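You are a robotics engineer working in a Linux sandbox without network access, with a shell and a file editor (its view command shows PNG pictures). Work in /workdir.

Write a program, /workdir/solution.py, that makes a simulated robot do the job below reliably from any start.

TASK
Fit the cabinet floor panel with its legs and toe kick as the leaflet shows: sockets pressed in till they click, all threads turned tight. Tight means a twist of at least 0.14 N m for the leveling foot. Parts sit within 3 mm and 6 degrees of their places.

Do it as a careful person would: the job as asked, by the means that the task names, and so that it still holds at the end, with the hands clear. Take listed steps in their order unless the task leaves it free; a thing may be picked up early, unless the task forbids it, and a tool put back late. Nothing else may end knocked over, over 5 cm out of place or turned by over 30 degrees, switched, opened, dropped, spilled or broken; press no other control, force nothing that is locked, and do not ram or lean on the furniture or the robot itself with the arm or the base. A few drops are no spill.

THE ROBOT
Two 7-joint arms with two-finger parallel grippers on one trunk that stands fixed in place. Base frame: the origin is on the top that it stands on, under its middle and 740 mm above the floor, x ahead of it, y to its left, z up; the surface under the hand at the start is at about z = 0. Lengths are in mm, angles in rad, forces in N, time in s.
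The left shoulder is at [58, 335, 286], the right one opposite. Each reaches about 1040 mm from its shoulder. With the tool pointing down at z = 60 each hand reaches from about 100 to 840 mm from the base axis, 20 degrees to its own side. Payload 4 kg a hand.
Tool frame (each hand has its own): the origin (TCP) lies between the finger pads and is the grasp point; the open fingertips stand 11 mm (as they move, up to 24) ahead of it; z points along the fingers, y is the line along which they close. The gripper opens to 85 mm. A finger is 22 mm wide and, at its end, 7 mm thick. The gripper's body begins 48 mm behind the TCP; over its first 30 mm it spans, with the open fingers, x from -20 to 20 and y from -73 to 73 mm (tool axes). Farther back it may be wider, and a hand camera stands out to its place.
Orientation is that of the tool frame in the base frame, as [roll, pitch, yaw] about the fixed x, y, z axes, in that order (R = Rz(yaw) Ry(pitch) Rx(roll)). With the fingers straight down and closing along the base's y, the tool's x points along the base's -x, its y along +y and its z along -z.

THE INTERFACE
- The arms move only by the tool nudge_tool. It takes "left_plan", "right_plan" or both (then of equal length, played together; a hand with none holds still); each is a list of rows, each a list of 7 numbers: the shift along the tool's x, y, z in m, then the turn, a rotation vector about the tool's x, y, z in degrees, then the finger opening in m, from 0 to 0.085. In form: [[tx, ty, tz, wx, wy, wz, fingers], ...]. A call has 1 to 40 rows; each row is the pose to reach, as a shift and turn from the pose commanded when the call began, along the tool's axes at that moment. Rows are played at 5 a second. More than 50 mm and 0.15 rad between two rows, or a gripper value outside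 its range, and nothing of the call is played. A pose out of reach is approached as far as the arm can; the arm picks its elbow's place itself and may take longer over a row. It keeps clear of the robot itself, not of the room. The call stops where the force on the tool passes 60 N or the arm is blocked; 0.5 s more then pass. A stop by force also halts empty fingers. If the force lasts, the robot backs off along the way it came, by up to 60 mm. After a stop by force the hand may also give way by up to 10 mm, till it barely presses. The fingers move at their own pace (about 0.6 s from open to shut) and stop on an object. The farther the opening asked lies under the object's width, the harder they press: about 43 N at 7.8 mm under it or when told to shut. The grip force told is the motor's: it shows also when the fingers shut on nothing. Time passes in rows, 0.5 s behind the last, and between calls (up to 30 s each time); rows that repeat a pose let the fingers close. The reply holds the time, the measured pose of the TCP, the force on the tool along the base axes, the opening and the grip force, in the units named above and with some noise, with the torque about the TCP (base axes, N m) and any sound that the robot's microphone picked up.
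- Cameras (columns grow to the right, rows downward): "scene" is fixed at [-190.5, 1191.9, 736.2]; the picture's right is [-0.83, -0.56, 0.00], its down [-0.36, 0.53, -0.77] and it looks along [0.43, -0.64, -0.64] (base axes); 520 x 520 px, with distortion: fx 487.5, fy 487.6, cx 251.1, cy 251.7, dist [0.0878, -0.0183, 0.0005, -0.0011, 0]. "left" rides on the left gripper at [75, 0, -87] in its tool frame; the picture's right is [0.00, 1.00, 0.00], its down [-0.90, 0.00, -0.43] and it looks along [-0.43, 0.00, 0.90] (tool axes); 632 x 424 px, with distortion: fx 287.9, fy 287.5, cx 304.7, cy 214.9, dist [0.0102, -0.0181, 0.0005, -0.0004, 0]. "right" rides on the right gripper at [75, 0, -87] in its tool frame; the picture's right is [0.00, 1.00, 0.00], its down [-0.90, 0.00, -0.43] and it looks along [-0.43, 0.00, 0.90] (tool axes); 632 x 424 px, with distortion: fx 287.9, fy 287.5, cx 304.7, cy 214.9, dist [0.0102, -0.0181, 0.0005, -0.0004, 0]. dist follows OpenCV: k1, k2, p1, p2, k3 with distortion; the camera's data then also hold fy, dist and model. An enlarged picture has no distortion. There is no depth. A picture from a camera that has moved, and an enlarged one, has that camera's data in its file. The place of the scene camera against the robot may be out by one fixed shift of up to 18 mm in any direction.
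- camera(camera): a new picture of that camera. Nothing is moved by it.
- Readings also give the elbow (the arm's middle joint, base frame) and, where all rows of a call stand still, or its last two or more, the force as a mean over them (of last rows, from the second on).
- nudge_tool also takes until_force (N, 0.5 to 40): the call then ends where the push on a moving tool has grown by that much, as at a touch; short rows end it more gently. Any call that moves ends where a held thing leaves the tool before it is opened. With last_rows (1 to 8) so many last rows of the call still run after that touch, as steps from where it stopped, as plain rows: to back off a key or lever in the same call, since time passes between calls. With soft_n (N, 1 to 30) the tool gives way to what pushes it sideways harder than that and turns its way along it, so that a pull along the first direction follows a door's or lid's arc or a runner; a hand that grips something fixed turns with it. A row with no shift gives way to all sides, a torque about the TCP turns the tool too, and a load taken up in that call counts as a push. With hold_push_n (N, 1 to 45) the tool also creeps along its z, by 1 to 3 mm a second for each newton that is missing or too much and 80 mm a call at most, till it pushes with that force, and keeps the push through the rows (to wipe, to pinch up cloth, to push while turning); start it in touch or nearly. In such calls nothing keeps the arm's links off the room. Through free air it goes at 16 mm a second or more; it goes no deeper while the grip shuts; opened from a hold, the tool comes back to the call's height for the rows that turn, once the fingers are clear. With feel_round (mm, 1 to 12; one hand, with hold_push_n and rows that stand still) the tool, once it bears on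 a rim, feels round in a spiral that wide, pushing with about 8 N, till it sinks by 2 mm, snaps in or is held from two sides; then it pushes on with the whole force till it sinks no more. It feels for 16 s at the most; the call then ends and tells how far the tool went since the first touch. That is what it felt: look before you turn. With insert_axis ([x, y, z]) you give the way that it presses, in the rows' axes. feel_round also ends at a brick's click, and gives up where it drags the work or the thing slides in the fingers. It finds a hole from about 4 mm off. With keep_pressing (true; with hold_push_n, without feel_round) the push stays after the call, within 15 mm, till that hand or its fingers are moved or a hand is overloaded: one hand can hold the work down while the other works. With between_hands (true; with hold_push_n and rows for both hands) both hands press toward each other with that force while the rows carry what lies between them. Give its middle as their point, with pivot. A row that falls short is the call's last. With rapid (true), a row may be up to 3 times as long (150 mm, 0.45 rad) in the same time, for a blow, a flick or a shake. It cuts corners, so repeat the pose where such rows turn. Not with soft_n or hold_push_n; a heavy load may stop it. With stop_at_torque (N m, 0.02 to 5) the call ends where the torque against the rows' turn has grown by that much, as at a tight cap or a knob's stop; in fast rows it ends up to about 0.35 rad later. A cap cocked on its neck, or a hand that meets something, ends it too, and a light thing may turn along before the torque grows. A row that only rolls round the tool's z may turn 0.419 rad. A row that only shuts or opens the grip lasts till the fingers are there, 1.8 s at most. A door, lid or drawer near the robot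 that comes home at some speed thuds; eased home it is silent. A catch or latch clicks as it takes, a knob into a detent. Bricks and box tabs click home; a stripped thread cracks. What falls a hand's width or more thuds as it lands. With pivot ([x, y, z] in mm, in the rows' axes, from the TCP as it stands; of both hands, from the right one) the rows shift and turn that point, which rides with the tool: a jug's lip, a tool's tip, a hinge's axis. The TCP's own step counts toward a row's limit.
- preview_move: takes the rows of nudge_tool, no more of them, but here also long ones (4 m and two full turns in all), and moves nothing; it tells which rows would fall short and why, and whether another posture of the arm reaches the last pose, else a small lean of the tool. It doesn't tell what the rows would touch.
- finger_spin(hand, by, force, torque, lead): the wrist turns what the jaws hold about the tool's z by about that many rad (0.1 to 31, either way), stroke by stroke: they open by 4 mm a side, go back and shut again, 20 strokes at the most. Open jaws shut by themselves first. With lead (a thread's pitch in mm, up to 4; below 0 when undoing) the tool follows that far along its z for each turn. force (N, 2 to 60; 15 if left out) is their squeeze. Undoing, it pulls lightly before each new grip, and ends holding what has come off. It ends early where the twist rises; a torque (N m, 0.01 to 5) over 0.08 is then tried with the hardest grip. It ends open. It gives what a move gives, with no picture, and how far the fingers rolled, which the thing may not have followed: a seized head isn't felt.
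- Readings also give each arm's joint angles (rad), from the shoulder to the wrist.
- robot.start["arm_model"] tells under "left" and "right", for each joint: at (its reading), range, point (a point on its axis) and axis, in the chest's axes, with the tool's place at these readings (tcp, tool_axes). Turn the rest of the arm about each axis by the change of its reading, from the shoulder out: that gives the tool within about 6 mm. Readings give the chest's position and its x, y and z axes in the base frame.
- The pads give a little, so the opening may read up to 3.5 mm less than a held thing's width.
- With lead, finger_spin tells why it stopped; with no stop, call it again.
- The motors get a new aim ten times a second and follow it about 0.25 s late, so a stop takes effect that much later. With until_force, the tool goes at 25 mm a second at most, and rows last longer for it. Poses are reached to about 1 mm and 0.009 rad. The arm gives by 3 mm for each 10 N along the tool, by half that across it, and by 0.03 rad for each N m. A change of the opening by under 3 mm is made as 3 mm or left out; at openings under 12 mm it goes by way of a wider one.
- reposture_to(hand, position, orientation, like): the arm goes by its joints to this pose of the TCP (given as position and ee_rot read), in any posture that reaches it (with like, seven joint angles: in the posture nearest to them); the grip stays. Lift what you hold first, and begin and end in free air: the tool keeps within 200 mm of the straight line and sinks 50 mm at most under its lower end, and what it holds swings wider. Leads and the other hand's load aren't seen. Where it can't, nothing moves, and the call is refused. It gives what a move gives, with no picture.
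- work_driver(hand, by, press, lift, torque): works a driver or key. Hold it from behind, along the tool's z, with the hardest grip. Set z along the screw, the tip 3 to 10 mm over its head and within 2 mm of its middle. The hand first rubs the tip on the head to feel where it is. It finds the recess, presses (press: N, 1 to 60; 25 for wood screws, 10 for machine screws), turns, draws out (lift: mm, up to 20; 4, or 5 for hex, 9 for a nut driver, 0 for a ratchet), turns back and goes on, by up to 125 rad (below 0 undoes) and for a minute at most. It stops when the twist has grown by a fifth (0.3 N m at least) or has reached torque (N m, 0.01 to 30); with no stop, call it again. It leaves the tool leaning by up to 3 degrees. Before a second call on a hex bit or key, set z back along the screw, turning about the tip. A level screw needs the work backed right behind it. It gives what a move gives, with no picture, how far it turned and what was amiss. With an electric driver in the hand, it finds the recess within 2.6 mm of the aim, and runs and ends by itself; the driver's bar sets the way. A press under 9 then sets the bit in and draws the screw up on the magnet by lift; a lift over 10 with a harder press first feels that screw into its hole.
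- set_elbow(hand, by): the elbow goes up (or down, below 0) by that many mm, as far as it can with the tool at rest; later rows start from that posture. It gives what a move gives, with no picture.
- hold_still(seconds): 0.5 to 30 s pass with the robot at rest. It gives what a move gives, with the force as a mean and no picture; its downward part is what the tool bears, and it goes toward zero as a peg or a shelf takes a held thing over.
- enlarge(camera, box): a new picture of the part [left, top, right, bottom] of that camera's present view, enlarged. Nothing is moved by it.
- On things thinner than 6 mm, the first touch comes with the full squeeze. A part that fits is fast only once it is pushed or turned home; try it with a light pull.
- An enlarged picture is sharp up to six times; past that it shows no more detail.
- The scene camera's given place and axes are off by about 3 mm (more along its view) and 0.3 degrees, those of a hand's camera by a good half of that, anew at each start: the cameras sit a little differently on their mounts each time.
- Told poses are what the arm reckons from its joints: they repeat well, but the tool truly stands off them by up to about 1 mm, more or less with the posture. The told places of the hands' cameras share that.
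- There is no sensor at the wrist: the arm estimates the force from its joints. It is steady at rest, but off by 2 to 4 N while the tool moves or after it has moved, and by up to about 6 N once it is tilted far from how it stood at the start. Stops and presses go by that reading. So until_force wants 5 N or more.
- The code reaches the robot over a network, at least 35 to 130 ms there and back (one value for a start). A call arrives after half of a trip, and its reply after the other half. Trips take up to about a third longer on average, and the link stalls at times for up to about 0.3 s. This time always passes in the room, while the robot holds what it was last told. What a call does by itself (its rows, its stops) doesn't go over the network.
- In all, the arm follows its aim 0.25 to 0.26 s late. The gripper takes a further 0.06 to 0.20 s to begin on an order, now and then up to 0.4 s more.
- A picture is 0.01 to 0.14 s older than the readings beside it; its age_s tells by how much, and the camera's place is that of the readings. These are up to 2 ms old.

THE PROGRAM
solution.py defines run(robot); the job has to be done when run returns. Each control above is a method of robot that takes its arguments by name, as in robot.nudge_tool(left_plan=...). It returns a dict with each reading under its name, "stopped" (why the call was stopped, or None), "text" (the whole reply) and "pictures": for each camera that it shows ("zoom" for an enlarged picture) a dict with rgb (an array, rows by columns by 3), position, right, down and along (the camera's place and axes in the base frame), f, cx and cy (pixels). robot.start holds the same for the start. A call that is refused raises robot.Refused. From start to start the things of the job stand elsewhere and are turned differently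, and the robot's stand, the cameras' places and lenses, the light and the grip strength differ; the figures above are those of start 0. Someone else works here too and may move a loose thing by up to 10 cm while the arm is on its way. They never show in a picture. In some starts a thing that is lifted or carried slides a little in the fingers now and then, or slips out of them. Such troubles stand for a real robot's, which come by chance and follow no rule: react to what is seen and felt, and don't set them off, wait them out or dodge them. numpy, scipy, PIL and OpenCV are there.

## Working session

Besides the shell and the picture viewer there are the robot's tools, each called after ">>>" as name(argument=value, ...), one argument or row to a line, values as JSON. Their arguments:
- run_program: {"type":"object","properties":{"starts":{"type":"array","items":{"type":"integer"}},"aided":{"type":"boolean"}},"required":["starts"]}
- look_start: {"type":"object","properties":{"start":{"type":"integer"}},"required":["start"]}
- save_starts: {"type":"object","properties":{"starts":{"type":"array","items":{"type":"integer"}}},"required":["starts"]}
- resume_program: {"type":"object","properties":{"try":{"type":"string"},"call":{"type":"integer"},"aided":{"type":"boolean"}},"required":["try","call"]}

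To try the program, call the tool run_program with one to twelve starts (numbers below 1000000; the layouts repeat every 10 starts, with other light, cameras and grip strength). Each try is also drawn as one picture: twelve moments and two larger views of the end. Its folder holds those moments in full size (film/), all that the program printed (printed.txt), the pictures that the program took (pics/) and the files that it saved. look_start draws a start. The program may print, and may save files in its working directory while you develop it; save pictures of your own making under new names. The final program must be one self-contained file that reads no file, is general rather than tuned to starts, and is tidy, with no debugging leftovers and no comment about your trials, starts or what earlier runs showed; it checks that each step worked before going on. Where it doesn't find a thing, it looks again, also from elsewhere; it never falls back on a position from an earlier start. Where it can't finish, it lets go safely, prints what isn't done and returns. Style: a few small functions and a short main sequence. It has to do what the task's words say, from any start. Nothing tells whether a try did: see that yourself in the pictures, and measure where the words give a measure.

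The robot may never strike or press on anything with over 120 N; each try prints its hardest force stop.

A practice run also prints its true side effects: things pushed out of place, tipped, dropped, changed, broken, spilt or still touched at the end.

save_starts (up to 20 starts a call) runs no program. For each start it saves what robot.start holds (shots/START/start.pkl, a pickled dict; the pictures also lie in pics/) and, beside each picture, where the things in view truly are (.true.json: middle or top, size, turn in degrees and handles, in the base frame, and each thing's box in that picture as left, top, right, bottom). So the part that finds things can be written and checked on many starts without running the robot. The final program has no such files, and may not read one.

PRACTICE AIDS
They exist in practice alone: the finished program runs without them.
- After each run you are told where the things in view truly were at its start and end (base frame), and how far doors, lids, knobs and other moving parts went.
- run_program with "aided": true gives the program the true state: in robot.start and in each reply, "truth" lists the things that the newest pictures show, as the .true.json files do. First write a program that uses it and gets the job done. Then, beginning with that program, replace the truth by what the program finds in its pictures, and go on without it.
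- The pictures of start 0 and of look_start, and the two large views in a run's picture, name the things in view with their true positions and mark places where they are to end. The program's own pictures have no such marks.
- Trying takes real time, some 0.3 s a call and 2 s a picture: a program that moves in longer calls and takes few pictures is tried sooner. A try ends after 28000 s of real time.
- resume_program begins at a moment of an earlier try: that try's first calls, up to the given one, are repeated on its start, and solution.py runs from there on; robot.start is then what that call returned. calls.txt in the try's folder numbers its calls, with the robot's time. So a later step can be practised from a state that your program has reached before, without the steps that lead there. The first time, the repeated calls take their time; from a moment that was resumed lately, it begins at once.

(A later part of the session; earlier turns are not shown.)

>>> run_program(
  starts=[31,34,38,41,42,44,45,46,47,48,49,50],
  aided=true,
)

```text
start 31: the program ran to its end; ended at 558 s after 289 calls; force stops 0; side effects: none; picture: runs/025_start31/film.png
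truly, at the start (base frame, mm): cabinet floor panel middle [342.0, 93.0, 10.0], turned -92.0 degrees; cabinet leg middle [125.0, 48.0, 47.0], turned -108.0 degrees; cabinet leg middle [382.0, -270.0, 47.0], turned -125.0 degrees; cabinet leg middle [210.0, -259.0, 47.0], turned 54.0 degrees; cabinet leg middle [564.0, -250.0, 47.0], turned 47.0 degrees; toe kick middle [350.0, 299.0, 52.0], turned 0.0 degrees; leg socket middle [569.0, 337.0, 21.0], turned -106.0 degrees; leveling foot middle [126.0, -186.0, 16.0], turned -57.0 degrees; leg socket middle [170.0, 432.0, 21.0], turned -172.0 degrees; leveling foot middle [113.0, -50.0, 16.0], turned 137.0 degrees; leg socket middle [456.0, 446.0, 21.0], turned -55.0 degrees; leveling foot middle [444.0, -147.0, 16.0], turned -63.0 degrees; leg socket middle [283.0, 470.0, 21.0], turned 112.0 degrees; leveling foot middle [301.0, -180.0, 16.0], turned -136.0 degrees; bumper tin middle [425.0, 585.0, 10.0], turned -90.0 degrees; wax carton middle [357.0, 585.0, 9.0], turned -88.0 degrees
truly, at the end (base frame, mm): cabinet floor panel middle [342.0, 93.0, 10.0], turned -92.0 degrees; cabinet leg middle [414.0, -15.0, 72.0], turned -123.0 degrees; cabinet leg middle [273.0, -10.0, 72.0], turned -81.0 degrees; cabinet leg middle [389.0, -131.0, 16.0], turned -21.0 degrees; cabinet leg middle [280.0, 200.0, 72.0], turned 167.0 degrees; toe kick middle [350.0, 299.0, 52.0], turned 0.0 degrees; leg socket middle [422.0, 195.0, 29.0], turned 120.0 degrees; leveling foot middle [126.0, -186.0, 16.0], turned -57.0 degrees; leg socket middle [280.0, 200.0, 29.0], turned 83.0 degrees; leveling foot middle [113.0, -50.0, 16.0], turned 137.0 degrees; leg socket middle [272.0, -10.0, 29.0], turned -115.0 degrees; leveling foot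 middle [444.0, -147.0, 16.0], turned -63.0 degrees; leveling foot middle [301.0, -180.0, 16.0], turned -136.0 degrees; teal box middle [140.0, 800.0, 2.0], turned -90.0 degrees; teal box right side middle [140.0, 679.0, 2.0], turned to 0.0 degrees (shut 90.0, open 0.0); teal box front wall middle [29.0, 800.0, 2.0], turned to -0.0 degrees (shut 90.0, open 0.0)
truly, parts that move: teal box right side turns from 90 (shut) to 0 (open) degrees: 0 at the start, 0 to 0 on the way, 0 at the end; teal box lid turns from 90 (shut) to 0 (open) degrees: 0 at the start, 0 to 0 on the way, 0 at the end; teal box back wall turns from 90 (shut) to 0 (open) degrees: -0 at the start, -0 to -0 on the way, -0 at the end; teal box lid flap turns from 90 (shut) to 0 (open) degrees: 0 at the start, 0 to 0 on the way, 0 at the end; teal box front wall turns from 90 (shut) to 0 (open) degrees: -0 at the start, -0 to -0 on the way, -0 at the end
Looking again: a part slipped out of the fingers.
Looking again: the left arm found no way: it found no way there; nothing moved.
Giving up: a leg is out of reach.
Not done: 1 x leg to fit, 4 x foot to fit, the toe kick to fit, 4 x foot to tighten.

start 34: the program ran to its end; ended at 1175 s after 533 calls; force stops 0; side effects: none; picture: runs/025_start34/film.png
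truly, at the start (base frame, mm): cabinet floor panel middle [355.0, -42.0, 10.0], turned -83.0 degrees; cabinet leg middle [105.0, -179.0, 47.0], turned 24.0 degrees; cabinet leg middle [478.0, -369.0, 47.0], turned 155.0 degrees; cabinet leg middle [180.0, -160.0, 47.0], turned 149.0 degrees; cabinet leg middle [156.0, -276.0, 47.0], turned 10.0 degrees; toe kick middle [350.0, 199.0, 52.0], turned 0.0 degrees; leg socket middle [355.0, 360.0, 21.0], turned -14.0 degrees; leveling foot middle [222.0, -280.0, 16.0], turned -19.0 degrees; leg socket middle [113.0, 194.0, 21.0], turned -170.0 degrees; leveling foot middle [402.0, -303.0, 16.0], turned 93.0 degrees; leg socket middle [432.0, 279.0, 21.0], turned 5.0 degrees; leveling foot middle [325.0, -290.0, 16.0], turned 119.0 degrees; leg socket middle [458.0, 360.0, 21.0], turned 87.0 degrees; leveling foot middle [328.0, -381.0, 16.0], turned 110.0 degrees; leaflet middle [604.0, -30.0, 133.0], turned -90.0 degrees; bumper tin middle [425.0, 485.0, 10.0], turned -90.0 degrees
truly, at the end (base frame, mm): cabinet floor panel middle [357.0, -43.0, 10.0], turned -84.0 degrees; cabinet leg middle [303.0, -155.0, 72.0], turned 1.0 degrees; cabinet leg middle [445.0, -139.0, 72.0], turned 175.0 degrees; cabinet leg middle [421.0, 70.0, 72.0], turned -49.0 degrees; cabinet leg middle [279.0, 54.0, 72.0], turned -54.0 degrees; toe kick middle [278.0, -52.0, 65.0], turned -84.0 degrees; leg socket middle [280.0, 54.0, 29.0], turned -60.0 degrees; leveling foot middle [421.0, 70.0, 115.0], turned 130.0 degrees; leg socket middle [444.0, -139.0, 29.0], turned 69.0 degrees; leveling foot middle [279.0, 54.0, 115.0], turned 73.0 degrees; leg socket middle [421.0, 70.0, 29.0], turned 4.0 degrees; leveling foot middle [445.0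, -139.0, 115.0], turned 79.0 degrees; leg socket middle [303.0, -155.0, 29.0], turned -34.0 degrees; leveling foot middle [303.0, -155.0, 115.0], turned 118.0 degrees; wall tile middle [215.0, -617.0, 5.0], turned -88.0 degrees; teal box right side middle [140.0, 579.0, 2.0], turned to 0.0 degrees (shut 90.0, open 0.0)
truly, parts that move: teal box back wall turns from 90 (shut) to 0 (open) degrees: -0 at the start, -0 to -0 on the way, -0 at the end; teal box right side turns from 90 (shut) to 0 (open) degrees: 0 at the start, 0 to 0 on the way, 0 at the end; teal box front wall turns from 90 (shut) to 0 (open) degrees: -0 at the start, -0 to -0 on the way, -0 at the end; teal box right lid wing turns from 90 (shut) to 0 (open) degrees: 0 at the start, 0 to 0 on the way, 0 at the end; teal box lid turns from 90 (shut) to 0 (open) degrees: 0 at the start, 0 to 0 on the way, 0 at the end; teal box left lid wing turns from 90 (shut) to 0 (open) degrees: 0 at the start, 0 to 0 on the way, 0 at the end
Looking again: a part slipped out of the fingers.
Done.

start 38: the program ran to its end; ended at 1193 s after 568 calls; force stops 0; side effects: none; picture: runs/025_start38/film.png
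truly, at the start (base frame, mm): cabinet floor panel middle [308.0, 377.0, 10.0], turned -93.0 degrees; cabinet leg middle [254.0, 163.0, 47.0], turned 150.0 degrees; cabinet leg middle [403.0, 17.0, 47.0], turned 15.0 degrees; cabinet leg middle [570.0, 117.0, 47.0], turned 17.0 degrees; cabinet leg middle [596.0, 47.0, 47.0], turned 26.0 degrees; toe kick middle [335.0, 584.0, 46.0], turned 180.0 degrees; leg socket middle [139.0, 682.0, 21.0], turned 5.0 degrees; leveling foot middle [499.0, 99.0, 16.0], turned 84.0 degrees; leg socket middle [229.0, 697.0, 21.0], turned 121.0 degrees; leveling foot middle [19.0, 174.0, 16.0], turned -71.0 degrees; leg socket middle [411.0, 779.0, 21.0], turned -121.0 degrees; leveling foot middle [190.0, 50.0, 16.0], turned -58.0 degrees; leg socket middle [548.0, 740.0, 21.0], turned -174.0 degrees; leveling foot middle [400.0, 156.0, 16.0], turned -136.0 degrees; wall tile middle [375.0, -83.0, 5.0], turned -88.0 degrees; wall tile middle [455.0, -83.0, 5.0], turned -89.0 degrees
truly, at the end (base frame, mm): cabinet floor panel middle [308.0, 378.0, 10.0], turned -93.0 degrees; cabinet leg middle [378.0, 269.0, 72.0], turned 156.0 degrees; cabinet leg middle [248.0, 486.0, 72.0], turned 83.0 degrees; cabinet leg middle [236.0, 277.0, 72.0], turned 179.0 degrees; cabinet leg middle [390.0, 479.0, 72.0], turned 83.0 degrees; toe kick middle [228.0, 382.0, 65.0], turned -93.0 degrees; leg socket middle [236.0, 276.0, 29.0], turned -102.0 degrees; leveling foot middle [248.0, 486.0, 115.0], turned 151.0 degrees; leg socket middle [248.0, 486.0, 29.0], turned 31.0 degrees; leveling foot middle [236.0, 277.0, 115.0], turned -104.0 degrees; leg socket middle [378.0, 269.0, 29.0], turned 164.0 degrees; leveling foot middle [378.0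, 269.0, 115.0], turned -32.0 degrees; leg socket middle [390.0, 478.0, 29.0], turned 178.0 degrees; leveling foot middle [390.0, 479.0, 115.0], turned -69.0 degrees; hinge pack middle [215.0, 885.0, 11.0], turned -87.0 degrees; pin carton middle [290.0, 885.0, 10.0], turned -94.0 degrees
truly, parts that move: teal box right side turns from 90 (shut) to 0 (open) degrees: 0 at the start, 0 to 0 on the way, 0 at the end
Looking again: the fingers did not shut on a socket.
Looking again: the right arm found no way: it found no way there; nothing moved.
Done.

start 41: the program ran to its end; ended at 1137 s after 530 calls; force stops 0; side effects: none; picture: runs/025_start41/film.png
truly, at the start (base frame, mm): cabinet floor panel middle [342.0, 93.0, 10.0], turned -92.0 degrees; cabinet leg middle [125.0, 48.0, 47.0], turned -108.0 degrees; cabinet leg middle [382.0, -270.0, 47.0], turned -125.0 degrees; cabinet leg middle [210.0, -259.0, 47.0], turned 54.0 degrees; cabinet leg middle [564.0, -250.0, 47.0], turned 47.0 degrees; toe kick middle [350.0, 299.0, 52.0], turned 0.0 degrees; leg socket middle [569.0, 337.0, 21.0], turned -106.0 degrees; leveling foot middle [126.0, -186.0, 16.0], turned -57.0 degrees; leg socket middle [170.0, 432.0, 21.0], turned -172.0 degrees; leveling foot middle [113.0, -50.0, 16.0], turned 137.0 degrees; leg socket middle [456.0, 446.0, 21.0], turned -55.0 degrees; leveling foot middle [444.0, -147.0, 16.0], turned -63.0 degrees; leg socket middle [283.0, 470.0, 21.0], turned 112.0 degrees; leveling foot middle [301.0, -180.0, 16.0], turned -136.0 degrees; leaflet middle [593.0, 48.0, 133.0], turned -89.0 degrees; bumper tin middle [425.0, 585.0, 10.0], turned -90.0 degrees
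truly, at the end (base frame, mm): cabinet floor panel middle [343.0, 93.0, 10.0], turned -92.0 degrees; cabinet leg middle [273.0, -10.0, 72.0], turned -106.0 degrees; cabinet leg middle [415.0, -15.0, 72.0], turned -112.0 degrees; cabinet leg middle [424.0, 194.0, 72.0], turned 80.0 degrees; cabinet leg middle [282.0, 200.0, 72.0], turned 142.0 degrees; toe kick middle [264.0, 95.0, 65.0], turned -92.0 degrees; leg socket middle [423.0, 194.0, 29.0], turned 120.0 degrees; leveling foot middle [424.0, 194.0, 115.0], turned -26.0 degrees; leg socket middle [281.0, 200.0, 29.0], turned 83.0 degrees; leveling foot middle [273.0, -10.0, 115.0], turned -176.0 degrees; leg socket middle [273.0, -10.0, 29.0], turned -165.0 degrees; leveling foot middle [282.0, 200.0, 115.0], turned 77.0 degrees; leg socket middle [415.0, -15.0, 29.0], turned 36.0 degrees; leveling foot middle [415.0, -15.0, 115.0], turned -138.0 degrees; teal box right side middle [140.0, 679.0, 2.0], turned to 0.0 degrees (shut 90.0, open 0.0); teal box back wall middle [252.0, 800.0, 2.0], turned to -0.0 degrees (shut 90.0, open 0.0)
truly, parts that move: teal box right side turns from 90 (shut) to 0 (open) degrees: 0 at the start, 0 to 0 on the way, 0 at the end; teal box right back ear turns from 90 (shut) to 0 (open) degrees: 0 at the start, 0 to 0 on the way, 0 at the end; teal box back wall turns from 90 (shut) to 0 (open) degrees: -0 at the start, -0 to -0 on the way, -0 at the end; teal box lid turns from 90 (shut) to 0 (open) degrees: 0 at the start, 0 to 0 on the way, 0 at the end; teal box front wall turns from 90 (shut) to 0 (open) degrees: -0 at the start, -0 to -0 on the way, -0 at the end; teal box right front ear turns from 90 (shut) to 0 (open) degrees: -0 at the start, -0 to -0 on the way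, -0 at the end
Looking again: a socket is not where it was seen.
Done.

start 42: the program ran to its end; ended at 1077 s after 507 calls; force stops 0; side effects: none; picture: runs/025_start42/film.png
truly, at the start (base frame, mm): cabinet floor panel middle [317.0, -6.0, 10.0], turned -91.0 degrees; cabinet leg middle [339.0, -395.0, 47.0], turned 149.0 degrees; cabinet leg middle [148.0, -111.0, 47.0], turned -30.0 degrees; cabinet leg middle [471.0, 27.0, 47.0], turned 9.0 degrees; cabinet leg middle [211.0, -223.0, 47.0], turned 140.0 degrees; toe kick middle [350.0, 199.0, 52.0], turned 0.0 degrees; leg socket middle [176.0, 344.0, 21.0], turned 140.0 degrees; leveling foot middle [191.0, -335.0, 16.0], turned -164.0 degrees; leg socket middle [381.0, 296.0, 21.0], turned -25.0 degrees; leveling foot middle [324.0, -263.0, 16.0], turned -81.0 degrees; leg socket middle [481.0, 290.0, 21.0], turned -155.0 degrees; leveling foot middle [457.0, -276.0, 16.0], turned -111.0 degrees; leg socket middle [420.0, 385.0, 21.0], turned -105.0 degrees; leveling foot middle [418.0, -376.0, 16.0], turned -161.0 degrees; leaflet middle [604.0, -30.0, 133.0], turned -90.0 degrees; bumper tin middle [425.0, 485.0, 10.0], turned -90.0 degrees
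truly, at the end (base frame, mm): cabinet floor panel middle [317.0, -6.0, 10.0], turned -91.0 degrees; cabinet leg middle [392.0, -112.0, 72.0], turned -142.0 degrees; cabinet leg middle [250.0, -110.0, 72.0], turned -81.0 degrees; cabinet leg middle [253.0, 100.0, 72.0], turned 106.0 degrees; cabinet leg middle [395.0, 97.0, 72.0], turned -148.0 degrees; toe kick middle [238.0, -5.0, 65.0], turned -91.0 degrees; leg socket middle [392.0, -112.0, 29.0], turned -176.0 degrees; leveling foot middle [395.0, 97.0, 115.0], turned -120.0 degrees; leg socket middle [250.0, -110.0, 29.0], turned -70.0 degrees; leveling foot middle [253.0, 100.0, 115.0], turned -118.0 degrees; leg socket middle [395.0, 98.0, 29.0], turned 86.0 degrees; leveling foot middle [250.0, -110.0, 115.0], turned 167.0 degrees; leg socket middle [253.0, 100.0, 29.0], turned 165.0 degrees; leveling foot middle [392.0, -112.0, 115.0], turned -107.0 degrees; teal box back wall middle [252.0, 700.0, 2.0], turned to -0.0 degrees (shut 90.0, open 0.0); wall tile middle [215.0, -617.0, 5.0], turned -88.0 degrees
truly, parts that move: teal box back wall turns from 90 (shut) to 0 (open) degrees: -0 at the start, -0 to -0 on the way, -0 at the end; teal box front wall turns from 90 (shut) to 0 (open) degrees: -0 at the start, -0 to -0 on the way, -0 at the end; teal box right lid wing turns from 90 (shut) to 0 (open) degrees: 0 at the start, 0 to 0 on the way, 0 at the end; teal box lid turns from 90 (shut) to 0 (open) degrees: 0 at the start, 0 to 0 on the way, 0 at the end; teal box left lid wing turns from 90 (shut) to 0 (open) degrees: 0 at the start, 0 to 0 on the way, 0 at the end; teal box right side turns from 90 (shut) to 0 (open) degrees: 0 at the start, 0 to 0 on the way, 0 at the end
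Done.

start 44: the program ran to its end; ended at 1124 s after 533 calls; force stops 0; side effects: none; picture: runs/025_start44/film.png
truly, at the start (base frame, mm): cabinet floor panel middle [355.0, -42.0, 10.0], turned -83.0 degrees; cabinet leg middle [105.0, -179.0, 47.0], turned 24.0 degrees; cabinet leg middle [478.0, -369.0, 47.0], turned 155.0 degrees; cabinet leg middle [180.0, -160.0, 47.0], turned 149.0 degrees; toe kick middle [350.0, 199.0, 52.0], turned 0.0 degrees; leg socket middle [355.0, 360.0, 21.0], turned -14.0 degrees; leveling foot middle [222.0, -280.0, 16.0], turned -19.0 degrees; leg socket middle [113.0, 194.0, 21.0], turned -170.0 degrees; leveling foot middle [402.0, -303.0, 16.0], turned 93.0 degrees; leg socket middle [432.0, 279.0, 21.0], turned 5.0 degrees; leveling foot middle [325.0, -290.0, 16.0], turned 119.0 degrees; leg socket middle [458.0, 360.0, 21.0], turned 87.0 degrees; leveling foot middle [328.0, -381.0, 16.0], turned 110.0 degrees; leaflet middle [604.0, -30.0, 133.0], turned -90.0 degrees; wall tile middle [455.0, -483.0, 5.0], turned -89.0 degrees; wall tile middle [375.0, -483.0, 5.0], turned -88.0 degrees
truly, at the end (base frame, mm): cabinet floor panel middle [355.0, -42.0, 10.0], turned -83.0 degrees; cabinet leg middle [418.0, 72.0, 72.0], turned 124.0 degrees; cabinet leg middle [444.0, -137.0, 72.0], turned -117.0 degrees; cabinet leg middle [277.0, 55.0, 72.0], turned -67.0 degrees; toe kick middle [277.0, -51.0, 65.0], turned -83.0 degrees; leg socket middle [418.0, 72.0, 29.0], turned -80.0 degrees; leveling foot middle [418.0, 72.0, 115.0], turned 6.0 degrees; leg socket middle [443.0, -137.0, 29.0], turned 69.0 degrees; leveling foot middle [277.0, 55.0, 115.0], turned 77.0 degrees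; leg socket middle [302.0, -154.0, 29.0], turned -10.0 degrees; leveling foot middle [303.0, -153.0, 115.0], turned 113.0 degrees; leg socket middle [277.0, 55.0, 29.0], turned -19.0 degrees; leveling foot middle [444.0, -137.0, 115.0], turned -86.0 degrees; teal box middle [140.0, 700.0, 2.0], turned -90.0 degrees; teal box back wall middle [252.0, 700.0, 2.0], turned to -0.0 degrees (shut 90.0, open 0.0); wall tile middle [215.0, -617.0, 5.0], turned -88.0 degrees
truly, parts that move: teal box back wall turns from 90 (shut) to 0 (open) degrees: -0 at the start, -0 to -0 on the way, -0 at the end; teal box right side turns from 90 (shut) to 0 (open) degrees: 0 at the start, 0 to 0 on the way, 0 at the end; teal box front wall turns from 90 (shut) to 0 (open) degrees: -0 at the start, -0 to -0 on the way, -0 at the end; teal box right lid wing turns from 90 (shut) to 0 (open) degrees: 0 at the start, 0 to 0 on the way, 0 at the end; teal box left lid wing turns from 90 (shut) to 0 (open) degrees: 0 at the start, 0 to 0 on the way, 0 at the end
Looking again: the fingers did not shut on a socket.
Done.

start 45: the program ran to its end; ended at 527 s after 238 calls; force stops 0; side effects: none; picture: runs/025_start45/film.png
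truly, at the start (base frame, mm): cabinet floor panel middle [339.0, -61.0, 10.0], turned -90.0 degrees; cabinet leg middle [337.0, -308.0, 47.0], turned -17.0 degrees; cabinet leg middle [261.0, -305.0, 47.0], turned -103.0 degrees; cabinet leg middle [202.0, -374.0, 47.0], turned 72.0 degrees; cabinet leg middle [434.0, -253.0, 47.0], turned 136.0 degrees; toe kick middle [350.0, 199.0, 52.0], turned 0.0 degrees; leg socket middle [177.0, 322.0, 21.0], turned 149.0 degrees; leveling foot middle [155.0, -151.0, 16.0], turned 107.0 degrees; leg socket middle [145.0, -18.0, 21.0], turned 25.0 degrees; leveling foot middle [367.0, -376.0, 16.0], turned 105.0 degrees; leg socket middle [334.0, 338.0, 21.0], turned 150.0 degrees; leveling foot middle [65.0, -160.0, 16.0], turned -153.0 degrees; leg socket middle [542.0, 308.0, 21.0], turned 165.0 degrees; leveling foot middle [530.0, -335.0, 16.0], turned -56.0 degrees; leaflet middle [604.0, -30.0, 133.0], turned -90.0 degrees; wall tile middle [455.0, -483.0, 5.0], turned -89.0 degrees
truly, at the end (base frame, mm): cabinet floor panel middle [339.0, -62.0, 10.0], turned -90.0 degrees; cabinet leg middle [337.0, -308.0, 47.0], turned -17.0 degrees; cabinet leg middle [261.0, -305.0, 47.0], turned -103.0 degrees; cabinet leg middle [202.0, -374.0, 47.0], turned 72.0 degrees; cabinet leg middle [434.0, -253.0, 47.0], turned 136.0 degrees; toe kick middle [350.0, 199.0, 52.0], turned 0.0 degrees; leg socket middle [272.0, 43.0, 29.0], turned -167.0 degrees; leveling foot middle [155.0, -151.0, 16.0], turned 107.0 degrees; leg socket middle [273.0, -167.0, 29.0], turned 25.0 degrees; leveling foot middle [367.0, -376.0, 16.0], turned 105.0 degrees; leg socket middle [414.0, 44.0, 29.0], turned 105.0 degrees; leveling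 foot middle [65.0, -160.0, 16.0], turned -153.0 degrees; leg socket middle [343.0, -58.0, 44.0], turned -3.0 degrees; leveling foot middle [530.0, -335.0, 16.0], turned -56.0 degrees; teal box middle [140.0, 700.0, 2.0], turned -90.0 degrees; teal box left side middle [140.0, 821.0, 2.0], turned to 0.0 degrees (shut 90.0, open 0.0)
truly, parts that move: teal box left side turns from 90 (shut) to 0 (open) degrees: 0 at the start, 0 to 0 on the way, 0 at the end; teal box right lid wing turns from 90 (shut) to 0 (open) degrees: 0 at the start, 0 to 0 on the way, 0 at the end; teal box left back ear turns from 90 (shut) to 0 (open) degrees: 0 at the start, 0 to 0 on the way, 0 at the end; teal box left lid wing turns from 90 (shut) to 0 (open) degrees: 0 at the start, 0 to 0 on the way, 0 at the end; teal box right back ear turns from 90 (shut) to 0 (open) degrees: 0 at the start, 0 to 0 on the way, 0 at the end
Looking again: a part slipped out of the fingers.
Looking again: a socket was set down to be gripped anew.
Looking again: the right arm found no way: it found no way there; nothing moved.
Giving up: a socket is nowhere to be seen.
Not done: 1 x socket to fit, 4 x leg to fit, 4 x foot to fit, the toe kick to fit, 4 x foot to tighten.

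start 46: the program ran to its end; ended at 1094 s after 506 calls; force stops 0; side effects: none; picture: runs/025_start46/film.png
truly, at the start (base frame, mm): cabinet floor panel middle [333.0, 199.0, 10.0], turned -91.0 degrees; cabinet leg middle [127.0, 192.0, 47.0], turned 7.0 degrees; cabinet leg middle [430.0, -32.0, 47.0], turned 51.0 degrees; cabinet leg middle [244.0, 2.0, 47.0], turned 29.0 degrees; cabinet leg middle [328.0, -39.0, 47.0], turned 95.0 degrees; toe kick middle [350.0, 399.0, 52.0], turned 0.0 degrees; leg socket middle [278.0, 516.0, 21.0], turned 178.0 degrees; leveling foot middle [103.0, -162.0, 16.0], turned -63.0 degrees; leg socket middle [401.0, 594.0, 21.0], turned 7.0 degrees; leveling foot middle [249.0, -139.0, 16.0], turned 161.0 degrees; leg socket middle [397.0, 479.0, 21.0], turned -180.0 degrees; leveling foot middle [108.0, 14.0, 16.0], turned -23.0 degrees; leg socket middle [504.0, 534.0, 21.0], turned -116.0 degrees; leveling foot middle [592.0, -103.0, 16.0], turned 28.0 degrees; bumper tin middle [425.0, 685.0, 10.0], turned -90.0 degrees; wax carton middle [357.0, 685.0, 9.0], turned -88.0 degrees
truly, at the end (base frame, mm): cabinet floor panel middle [332.0, 198.0, 10.0], turned -91.0 degrees; cabinet leg middle [269.0, 304.0, 72.0], turned -1.0 degrees; cabinet leg middle [406.0, 91.0, 72.0], turned 104.0 degrees; cabinet leg middle [264.0, 95.0, 72.0], turned 27.0 degrees; cabinet leg middle [411.0, 301.0, 72.0], turned 114.0 degrees; toe kick middle [252.0, 199.0, 65.0], turned -91.0 degrees; leg socket middle [406.0, 91.0, 29.0], turned 105.0 degrees; leveling foot middle [411.0, 301.0, 115.0], turned 1.0 degrees; leg socket middle [264.0, 94.0, 29.0], turned -102.0 degrees; leveling foot middle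 [406.0, 91.0, 115.0], turned -116.0 degrees; leg socket middle [268.0, 304.0, 29.0], turned 30.0 degrees; leveling foot middle [269.0, 304.0, 115.0], turned -32.0 degrees; leg socket middle [410.0, 301.0, 29.0], turned -87.0 degrees; leveling foot middle [264.0, 95.0, 115.0], turned 87.0 degrees; teal box right side middle [140.0, 779.0, 2.0], turned to 0.0 degrees (shut 90.0, open 0.0); hinge pack middle [215.0, 685.0, 11.0], turned -87.0 degrees
truly, parts that move: teal box right side turns from 90 (shut) to 0 (open) degrees: 0 at the start, 0 to 0 on the way, 0 at the end; teal box right lid wing turns from 90 (shut) to 0 (open) degrees: 0 at the start, 0 to 0 on the way, 0 at the end; teal box lid turns from 90 (shut) to 0 (open) degrees: 0 at the start, 0 to 0 on the way, 0 at the end
Done.

start 47: the program ran to its end; ended at 1049 s after 503 calls; force stops 0; side effects: none; picture: runs/025_start47/film.png
truly, at the start (base frame, mm): cabinet floor panel middle [320.0, 167.0, 10.0], turned -89.0 degrees; cabinet leg middle [104.0, -35.0, 47.0], turned 143.0 degrees; cabinet leg middle [189.0, -29.0, 47.0], turned 3.0 degrees; cabinet leg middle [152.0, 98.0, 47.0], turned 8.0 degrees; cabinet leg middle [469.0, -136.0, 47.0], turned 96.0 degrees; toe kick middle [350.0, 399.0, 52.0], turned 0.0 degrees; leg socket middle [252.0, 492.0, 21.0], turned 24.0 degrees; leveling foot middle [37.0, -109.0, 16.0], turned 52.0 degrees; leg socket middle [102.0, 514.0, 21.0], turned 50.0 degrees; leveling foot middle [229.0, -97.0, 16.0], turned 61.0 degrees; leg socket middle [316.0, 580.0, 21.0], turned 175.0 degrees; leveling foot middle [400.0, -82.0, 16.0], turned 66.0 degrees; leg socket middle [580.0, 446.0, 21.0], turned 9.0 degrees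; leveling foot middle [566.0, -118.0, 16.0], turned -63.0 degrees; leaflet middle [604.0, 170.0, 133.0], turned -90.0 degrees; wax carton middle [357.0, 685.0, 9.0], turned -88.0 degrees
truly, at the end (base frame, mm): cabinet floor panel middle [320.0, 165.0, 10.0], turned -89.0 degrees; cabinet leg middle [252.0, 269.0, 72.0], turned 121.0 degrees; cabinet leg middle [398.0, 62.0, 72.0], turned -14.0 degrees; cabinet leg middle [394.0, 271.0, 72.0], turned 34.0 degrees; cabinet leg middle [255.0, 59.0, 72.0], turned 106.0 degrees; toe kick middle [240.0, 163.0, 65.0], turned -89.0 degrees; leg socket middle [397.0, 61.0, 29.0], turned -81.0 degrees; leveling foot middle [255.0, 59.0, 115.0], turned 107.0 degrees; leg socket middle [252.0, 269.0, 29.0], turned -39.0 degrees; leveling foot middle [394.0, 271.0, 115.0], turned 102.0 degrees; leg socket middle [255.0, 59.0, 29.0], turned 71.0 degrees; leveling foot middle [398.0, 62.0, 115.0], turned 49.0 degrees; leg socket middle [394.0, 271.0, 29.0], turned -136.0 degrees; leveling foot middle [252.0, 269.0, 115.0], turned -8.0 degrees; teal box right side middle [140.0, 779.0, 2.0], turned to 0.0 degrees (shut 90.0, open 0.0); hinge pack middle [215.0, 685.0, 11.0], turned -87.0 degrees
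truly, parts that move: teal box right side turns from 90 (shut) to 0 (open) degrees: 0 at the start, 0 to 0 on the way, 0 at the end; teal box right lid wing turns from 90 (shut) to 0 (open) degrees: 0 at the start, 0 to 0 on the way, 0 at the end; teal box lid turns from 90 (shut) to 0 (open) degrees: 0 at the start, 0 to 0 on the way, 0 at the end; teal box right front ear turns from 90 (shut) to 0 (open) degrees: -0 at the start, -0 to -0 on the way, -0 at the end; teal box right back ear turns from 90 (shut) to 0 (open) degrees: 0 at the start, 0 to 0 on the way, 0 at the end
Done.

start 48: the program ran to its end; ended at 515 s after 225 calls; force stops 0; side effects: none; picture: runs/025_start48/film.png
truly, at the start (base frame, mm): cabinet floor panel middle [308.0, 377.0, 10.0], turned -93.0 degrees; cabinet leg middle [254.0, 163.0, 47.0], turned 150.0 degrees; cabinet leg middle [403.0, 17.0, 47.0], turned 15.0 degrees; cabinet leg middle [570.0, 117.0, 47.0], turned 17.0 degrees; cabinet leg middle [596.0, 47.0, 47.0], turned 26.0 degrees; toe kick middle [335.0, 584.0, 46.0], turned 180.0 degrees; leg socket middle [139.0, 682.0, 21.0], turned 5.0 degrees; leveling foot middle [499.0, 99.0, 16.0], turned 84.0 degrees; leg socket middle [229.0, 697.0, 21.0], turned 121.0 degrees; leveling foot middle [19.0, 174.0, 16.0], turned -71.0 degrees; leg socket middle [411.0, 779.0, 21.0], turned -121.0 degrees; leveling foot middle [190.0, 50.0, 16.0], turned -58.0 degrees; leg socket middle [548.0, 740.0, 21.0], turned -174.0 degrees; leveling foot middle [400.0, 156.0, 16.0], turned -136.0 degrees; wall tile middle [455.0, -83.0, 5.0], turned -89.0 degrees; wall tile middle [375.0, -83.0, 5.0], turned -88.0 degrees
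truly, at the end (base frame, mm): cabinet floor panel middle [307.0, 376.0, 10.0], turned -93.0 degrees; cabinet leg middle [254.0, 163.0, 47.0], turned 150.0 degrees; cabinet leg middle [403.0, 17.0, 47.0], turned 15.0 degrees; cabinet leg middle [570.0, 117.0, 47.0], turned 17.0 degrees; toe kick middle [335.0, 584.0, 46.0], turned 180.0 degrees; leg socket middle [143.0, 675.0, 25.0], turned -28.0 degrees; leg socket middle [247.0, 484.0, 29.0], turned 75.0 degrees; leveling foot middle [19.0, 174.0, 16.0], turned -71.0 degrees; leg socket middle [389.0, 476.0, 29.0], turned -136.0 degrees; leveling foot middle [190.0, 50.0, 16.0], turned -58.0 degrees; leveling foot middle [400.0, 156.0, 16.0], turned -136.0 degrees; hinge pack middle [215.0, 885.0, 11.0], turned -87.0 degrees; pin carton middle [290.0, 885.0, 10.0], turned -94.0 degrees; teal box right side middle [140.0, 979.0, 2.0], turned to 0.0 degrees (shut 90.0, open 0.0)
truly, parts that move: teal box right side turns from 90 (shut) to 0 (open) degrees: 0 at the start, 0 to 0 on the way, 0 at the end
Looking again: a socket is not where it was seen.
Looking again: a part slipped out of the fingers.
Looking again: a socket was set down to be gripped anew.
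Giving up: a socket is nowhere to be seen.
Not done: 1 x socket to fit, 4 x leg to fit, 4 x foot to fit, the toe kick to fit, 4 x foot to tighten.

start 49: the program ran to its end; ended at 1156 s after 536 calls; force stops 0; side effects: none; picture: runs/025_start49/film.png
truly, at the start (base frame, mm): cabinet floor panel middle [364.0, -23.0, 10.0], turned -93.0 degrees; cabinet leg middle [399.0, -274.0, 47.0], turned 82.0 degrees; cabinet leg middle [93.0, -83.0, 47.0], turned 90.0 degrees; cabinet leg middle [450.0, -226.0, 47.0], turned -3.0 degrees; toe kick middle [350.0, 199.0, 52.0], turned 0.0 degrees; leg socket middle [152.0, 357.0, 21.0], turned -82.0 degrees; leg socket middle [143.0, 237.0, 21.0], turned 95.0 degrees; leveling foot middle [331.0, -268.0, 16.0], turned -141.0 degrees; leg socket middle [418.0, 303.0, 21.0], turned 41.0 degrees; leveling foot middle [273.0, -374.0, 16.0], turned 92.0 degrees; leg socket middle [601.0, 270.0, 21.0], turned 64.0 degrees; leveling foot middle [617.0, -311.0, 16.0], turned 111.0 degrees; leaflet middle [604.0, -30.0, 133.0], turned -90.0 degrees; bumper tin middle [425.0, 485.0, 10.0], turned -90.0 degrees; wax carton middle [357.0, 485.0, 9.0], turned -88.0 degrees; pin carton middle [290.0, 485.0, 10.0], turned -94.0 degrees
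truly, at the end (base frame, mm): cabinet floor panel middle [364.0, -24.0, 10.0], turned -93.0 degrees; cabinet leg middle [435.0, -132.0, 72.0], turned -138.0 degrees; cabinet leg middle [293.0, -125.0, 72.0], turned 89.0 degrees; cabinet leg middle [446.0, 77.0, 72.0], turned 100.0 degrees; cabinet leg middle [304.0, 85.0, 72.0], turned 7.0 degrees; toe kick middle [284.0, -19.0, 65.0], turned -93.0 degrees; leg socket middle [304.0, 85.0, 29.0], turned 173.0 degrees; leveling foot middle [446.0, 77.0, 115.0], turned 68.0 degrees; leg socket middle [435.0, -133.0, 29.0], turned 169.0 degrees; leveling foot middle [304.0, 85.0, 115.0], turned -178.0 degrees; leg socket middle [446.0, 77.0, 29.0], turned 11.0 degrees; leveling foot middle [435.0, -132.0, 115.0], turned 121.0 degrees; leg socket middle [293.0, -125.0, 29.0], turned -55.0 degrees; leveling foot middle [293.0, -125.0, 115.0], turned 164.0 degrees; teal box middle [140.0, 700.0, 2.0], turned -90.0 degrees; teal box left side middle [140.0, 821.0, 2.0], turned to 0.0 degrees (shut 90.0, open 0.0)
truly, parts that move: teal box left side turns from 90 (shut) to 0 (open) degrees: 0 at the start, 0 to 0 on the way, 0 at the end; teal box front wall turns from 90 (shut) to 0 (open) degrees: -0 at the start, -0 to -0 on the way, -0 at the end; teal box back wall turns from 90 (shut) to 0 (open) degrees: -0 at the start, -0 to -0 on the way, -0 at the end; teal box right lid wing turns from 90 (shut) to 0 (open) degrees: 0 at the start, 0 to 0 on the way, 0 at the end; teal box left lid wing turns from 90 (shut) to 0 (open) degrees: 0 at the start, 0 to 0 on the way, 0 at the end; teal box right side turns from 90 (shut) to 0 (open) degrees: 0 at the start, 0 to 0 on the way, 0 at the end; teal box lid turns from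 90 (shut) to 0 (open) degrees: 0 at the start, 0 to 0 on the way, 0 at the end; teal box left back ear turns from 90 (shut) to 0 (open) degrees: 0 at the start, 0 to 0 on the way, 0 at the end
Looking again: a part slipped out of the fingers.
Done.

start 50: the program ran to its end; ended at 1088 s after 542 calls; force stops 0; side effects: none; picture: runs/025_start50/film.png
truly, at the start (base frame, mm): cabinet floor panel middle [256.0, 536.0, 10.0], turned -88.0 degrees; cabinet leg middle [394.0, 165.0, 47.0], turned -41.0 degrees; cabinet leg middle [424.0, 575.0, 47.0], turned 86.0 degrees; cabinet leg middle [340.0, 286.0, 47.0], turned -98.0 degrees; cabinet leg middle [254.0, 306.0, 47.0], turned 91.0 degrees; toe kick middle [300.0, 749.0, 52.0], turned 0.0 degrees; leg socket middle [40.0, 790.0, 21.0], turned -139.0 degrees; leveling foot middle [52.0, 605.0, 16.0], turned 13.0 degrees; leg socket middle [229.0, 904.0, 21.0], turned 117.0 degrees; leveling foot middle [426.0, 247.0, 16.0], turned -131.0 degrees; leg socket middle [328.0, 919.0, 21.0], turned -34.0 degrees; leveling foot middle [218.0, 210.0, 16.0], turned 117.0 degrees; leg socket middle [543.0, 790.0, 21.0], turned -108.0 degrees; leveling foot middle [531.0, 202.0, 16.0], turned -32.0 degrees; wall tile middle [405.0, 67.0, 5.0], turned -89.0 degrees; wall tile middle [325.0, 67.0, 5.0], turned -88.0 degrees
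truly, at the end (base frame, mm): cabinet floor panel middle [257.0, 537.0, 10.0], turned -88.0 degrees; cabinet leg middle [330.0, 644.0, 72.0], turned 69.0 degrees; cabinet leg middle [188.0, 640.0, 72.0], turned -21.0 degrees; cabinet leg middle [336.0, 434.0, 72.0], turned -87.0 degrees; cabinet leg middle [193.0, 430.0, 72.0], turned -176.0 degrees; toe kick middle [176.0, 535.0, 65.0], turned -88.0 degrees; leg socket middle [188.0, 640.0, 29.0], turned -169.0 degrees; leveling foot middle [188.0, 640.0, 115.0], turned -154.0 degrees; leg socket middle [330.0, 644.0, 29.0], turned 103.0 degrees; leveling foot middle [336.0, 434.0, 115.0], turned -63.0 degrees; leg socket middle [335.0, 434.0, 29.0], turned -79.0 degrees; leveling foot middle [193.0, 430.0, 115.0], turned -151.0 degrees; leg socket middle [193.0, 430.0, 29.0], turned 147.0 degrees; leveling foot middle [330.0, 644.0, 115.0], turned 69.0 degrees
Done.
```

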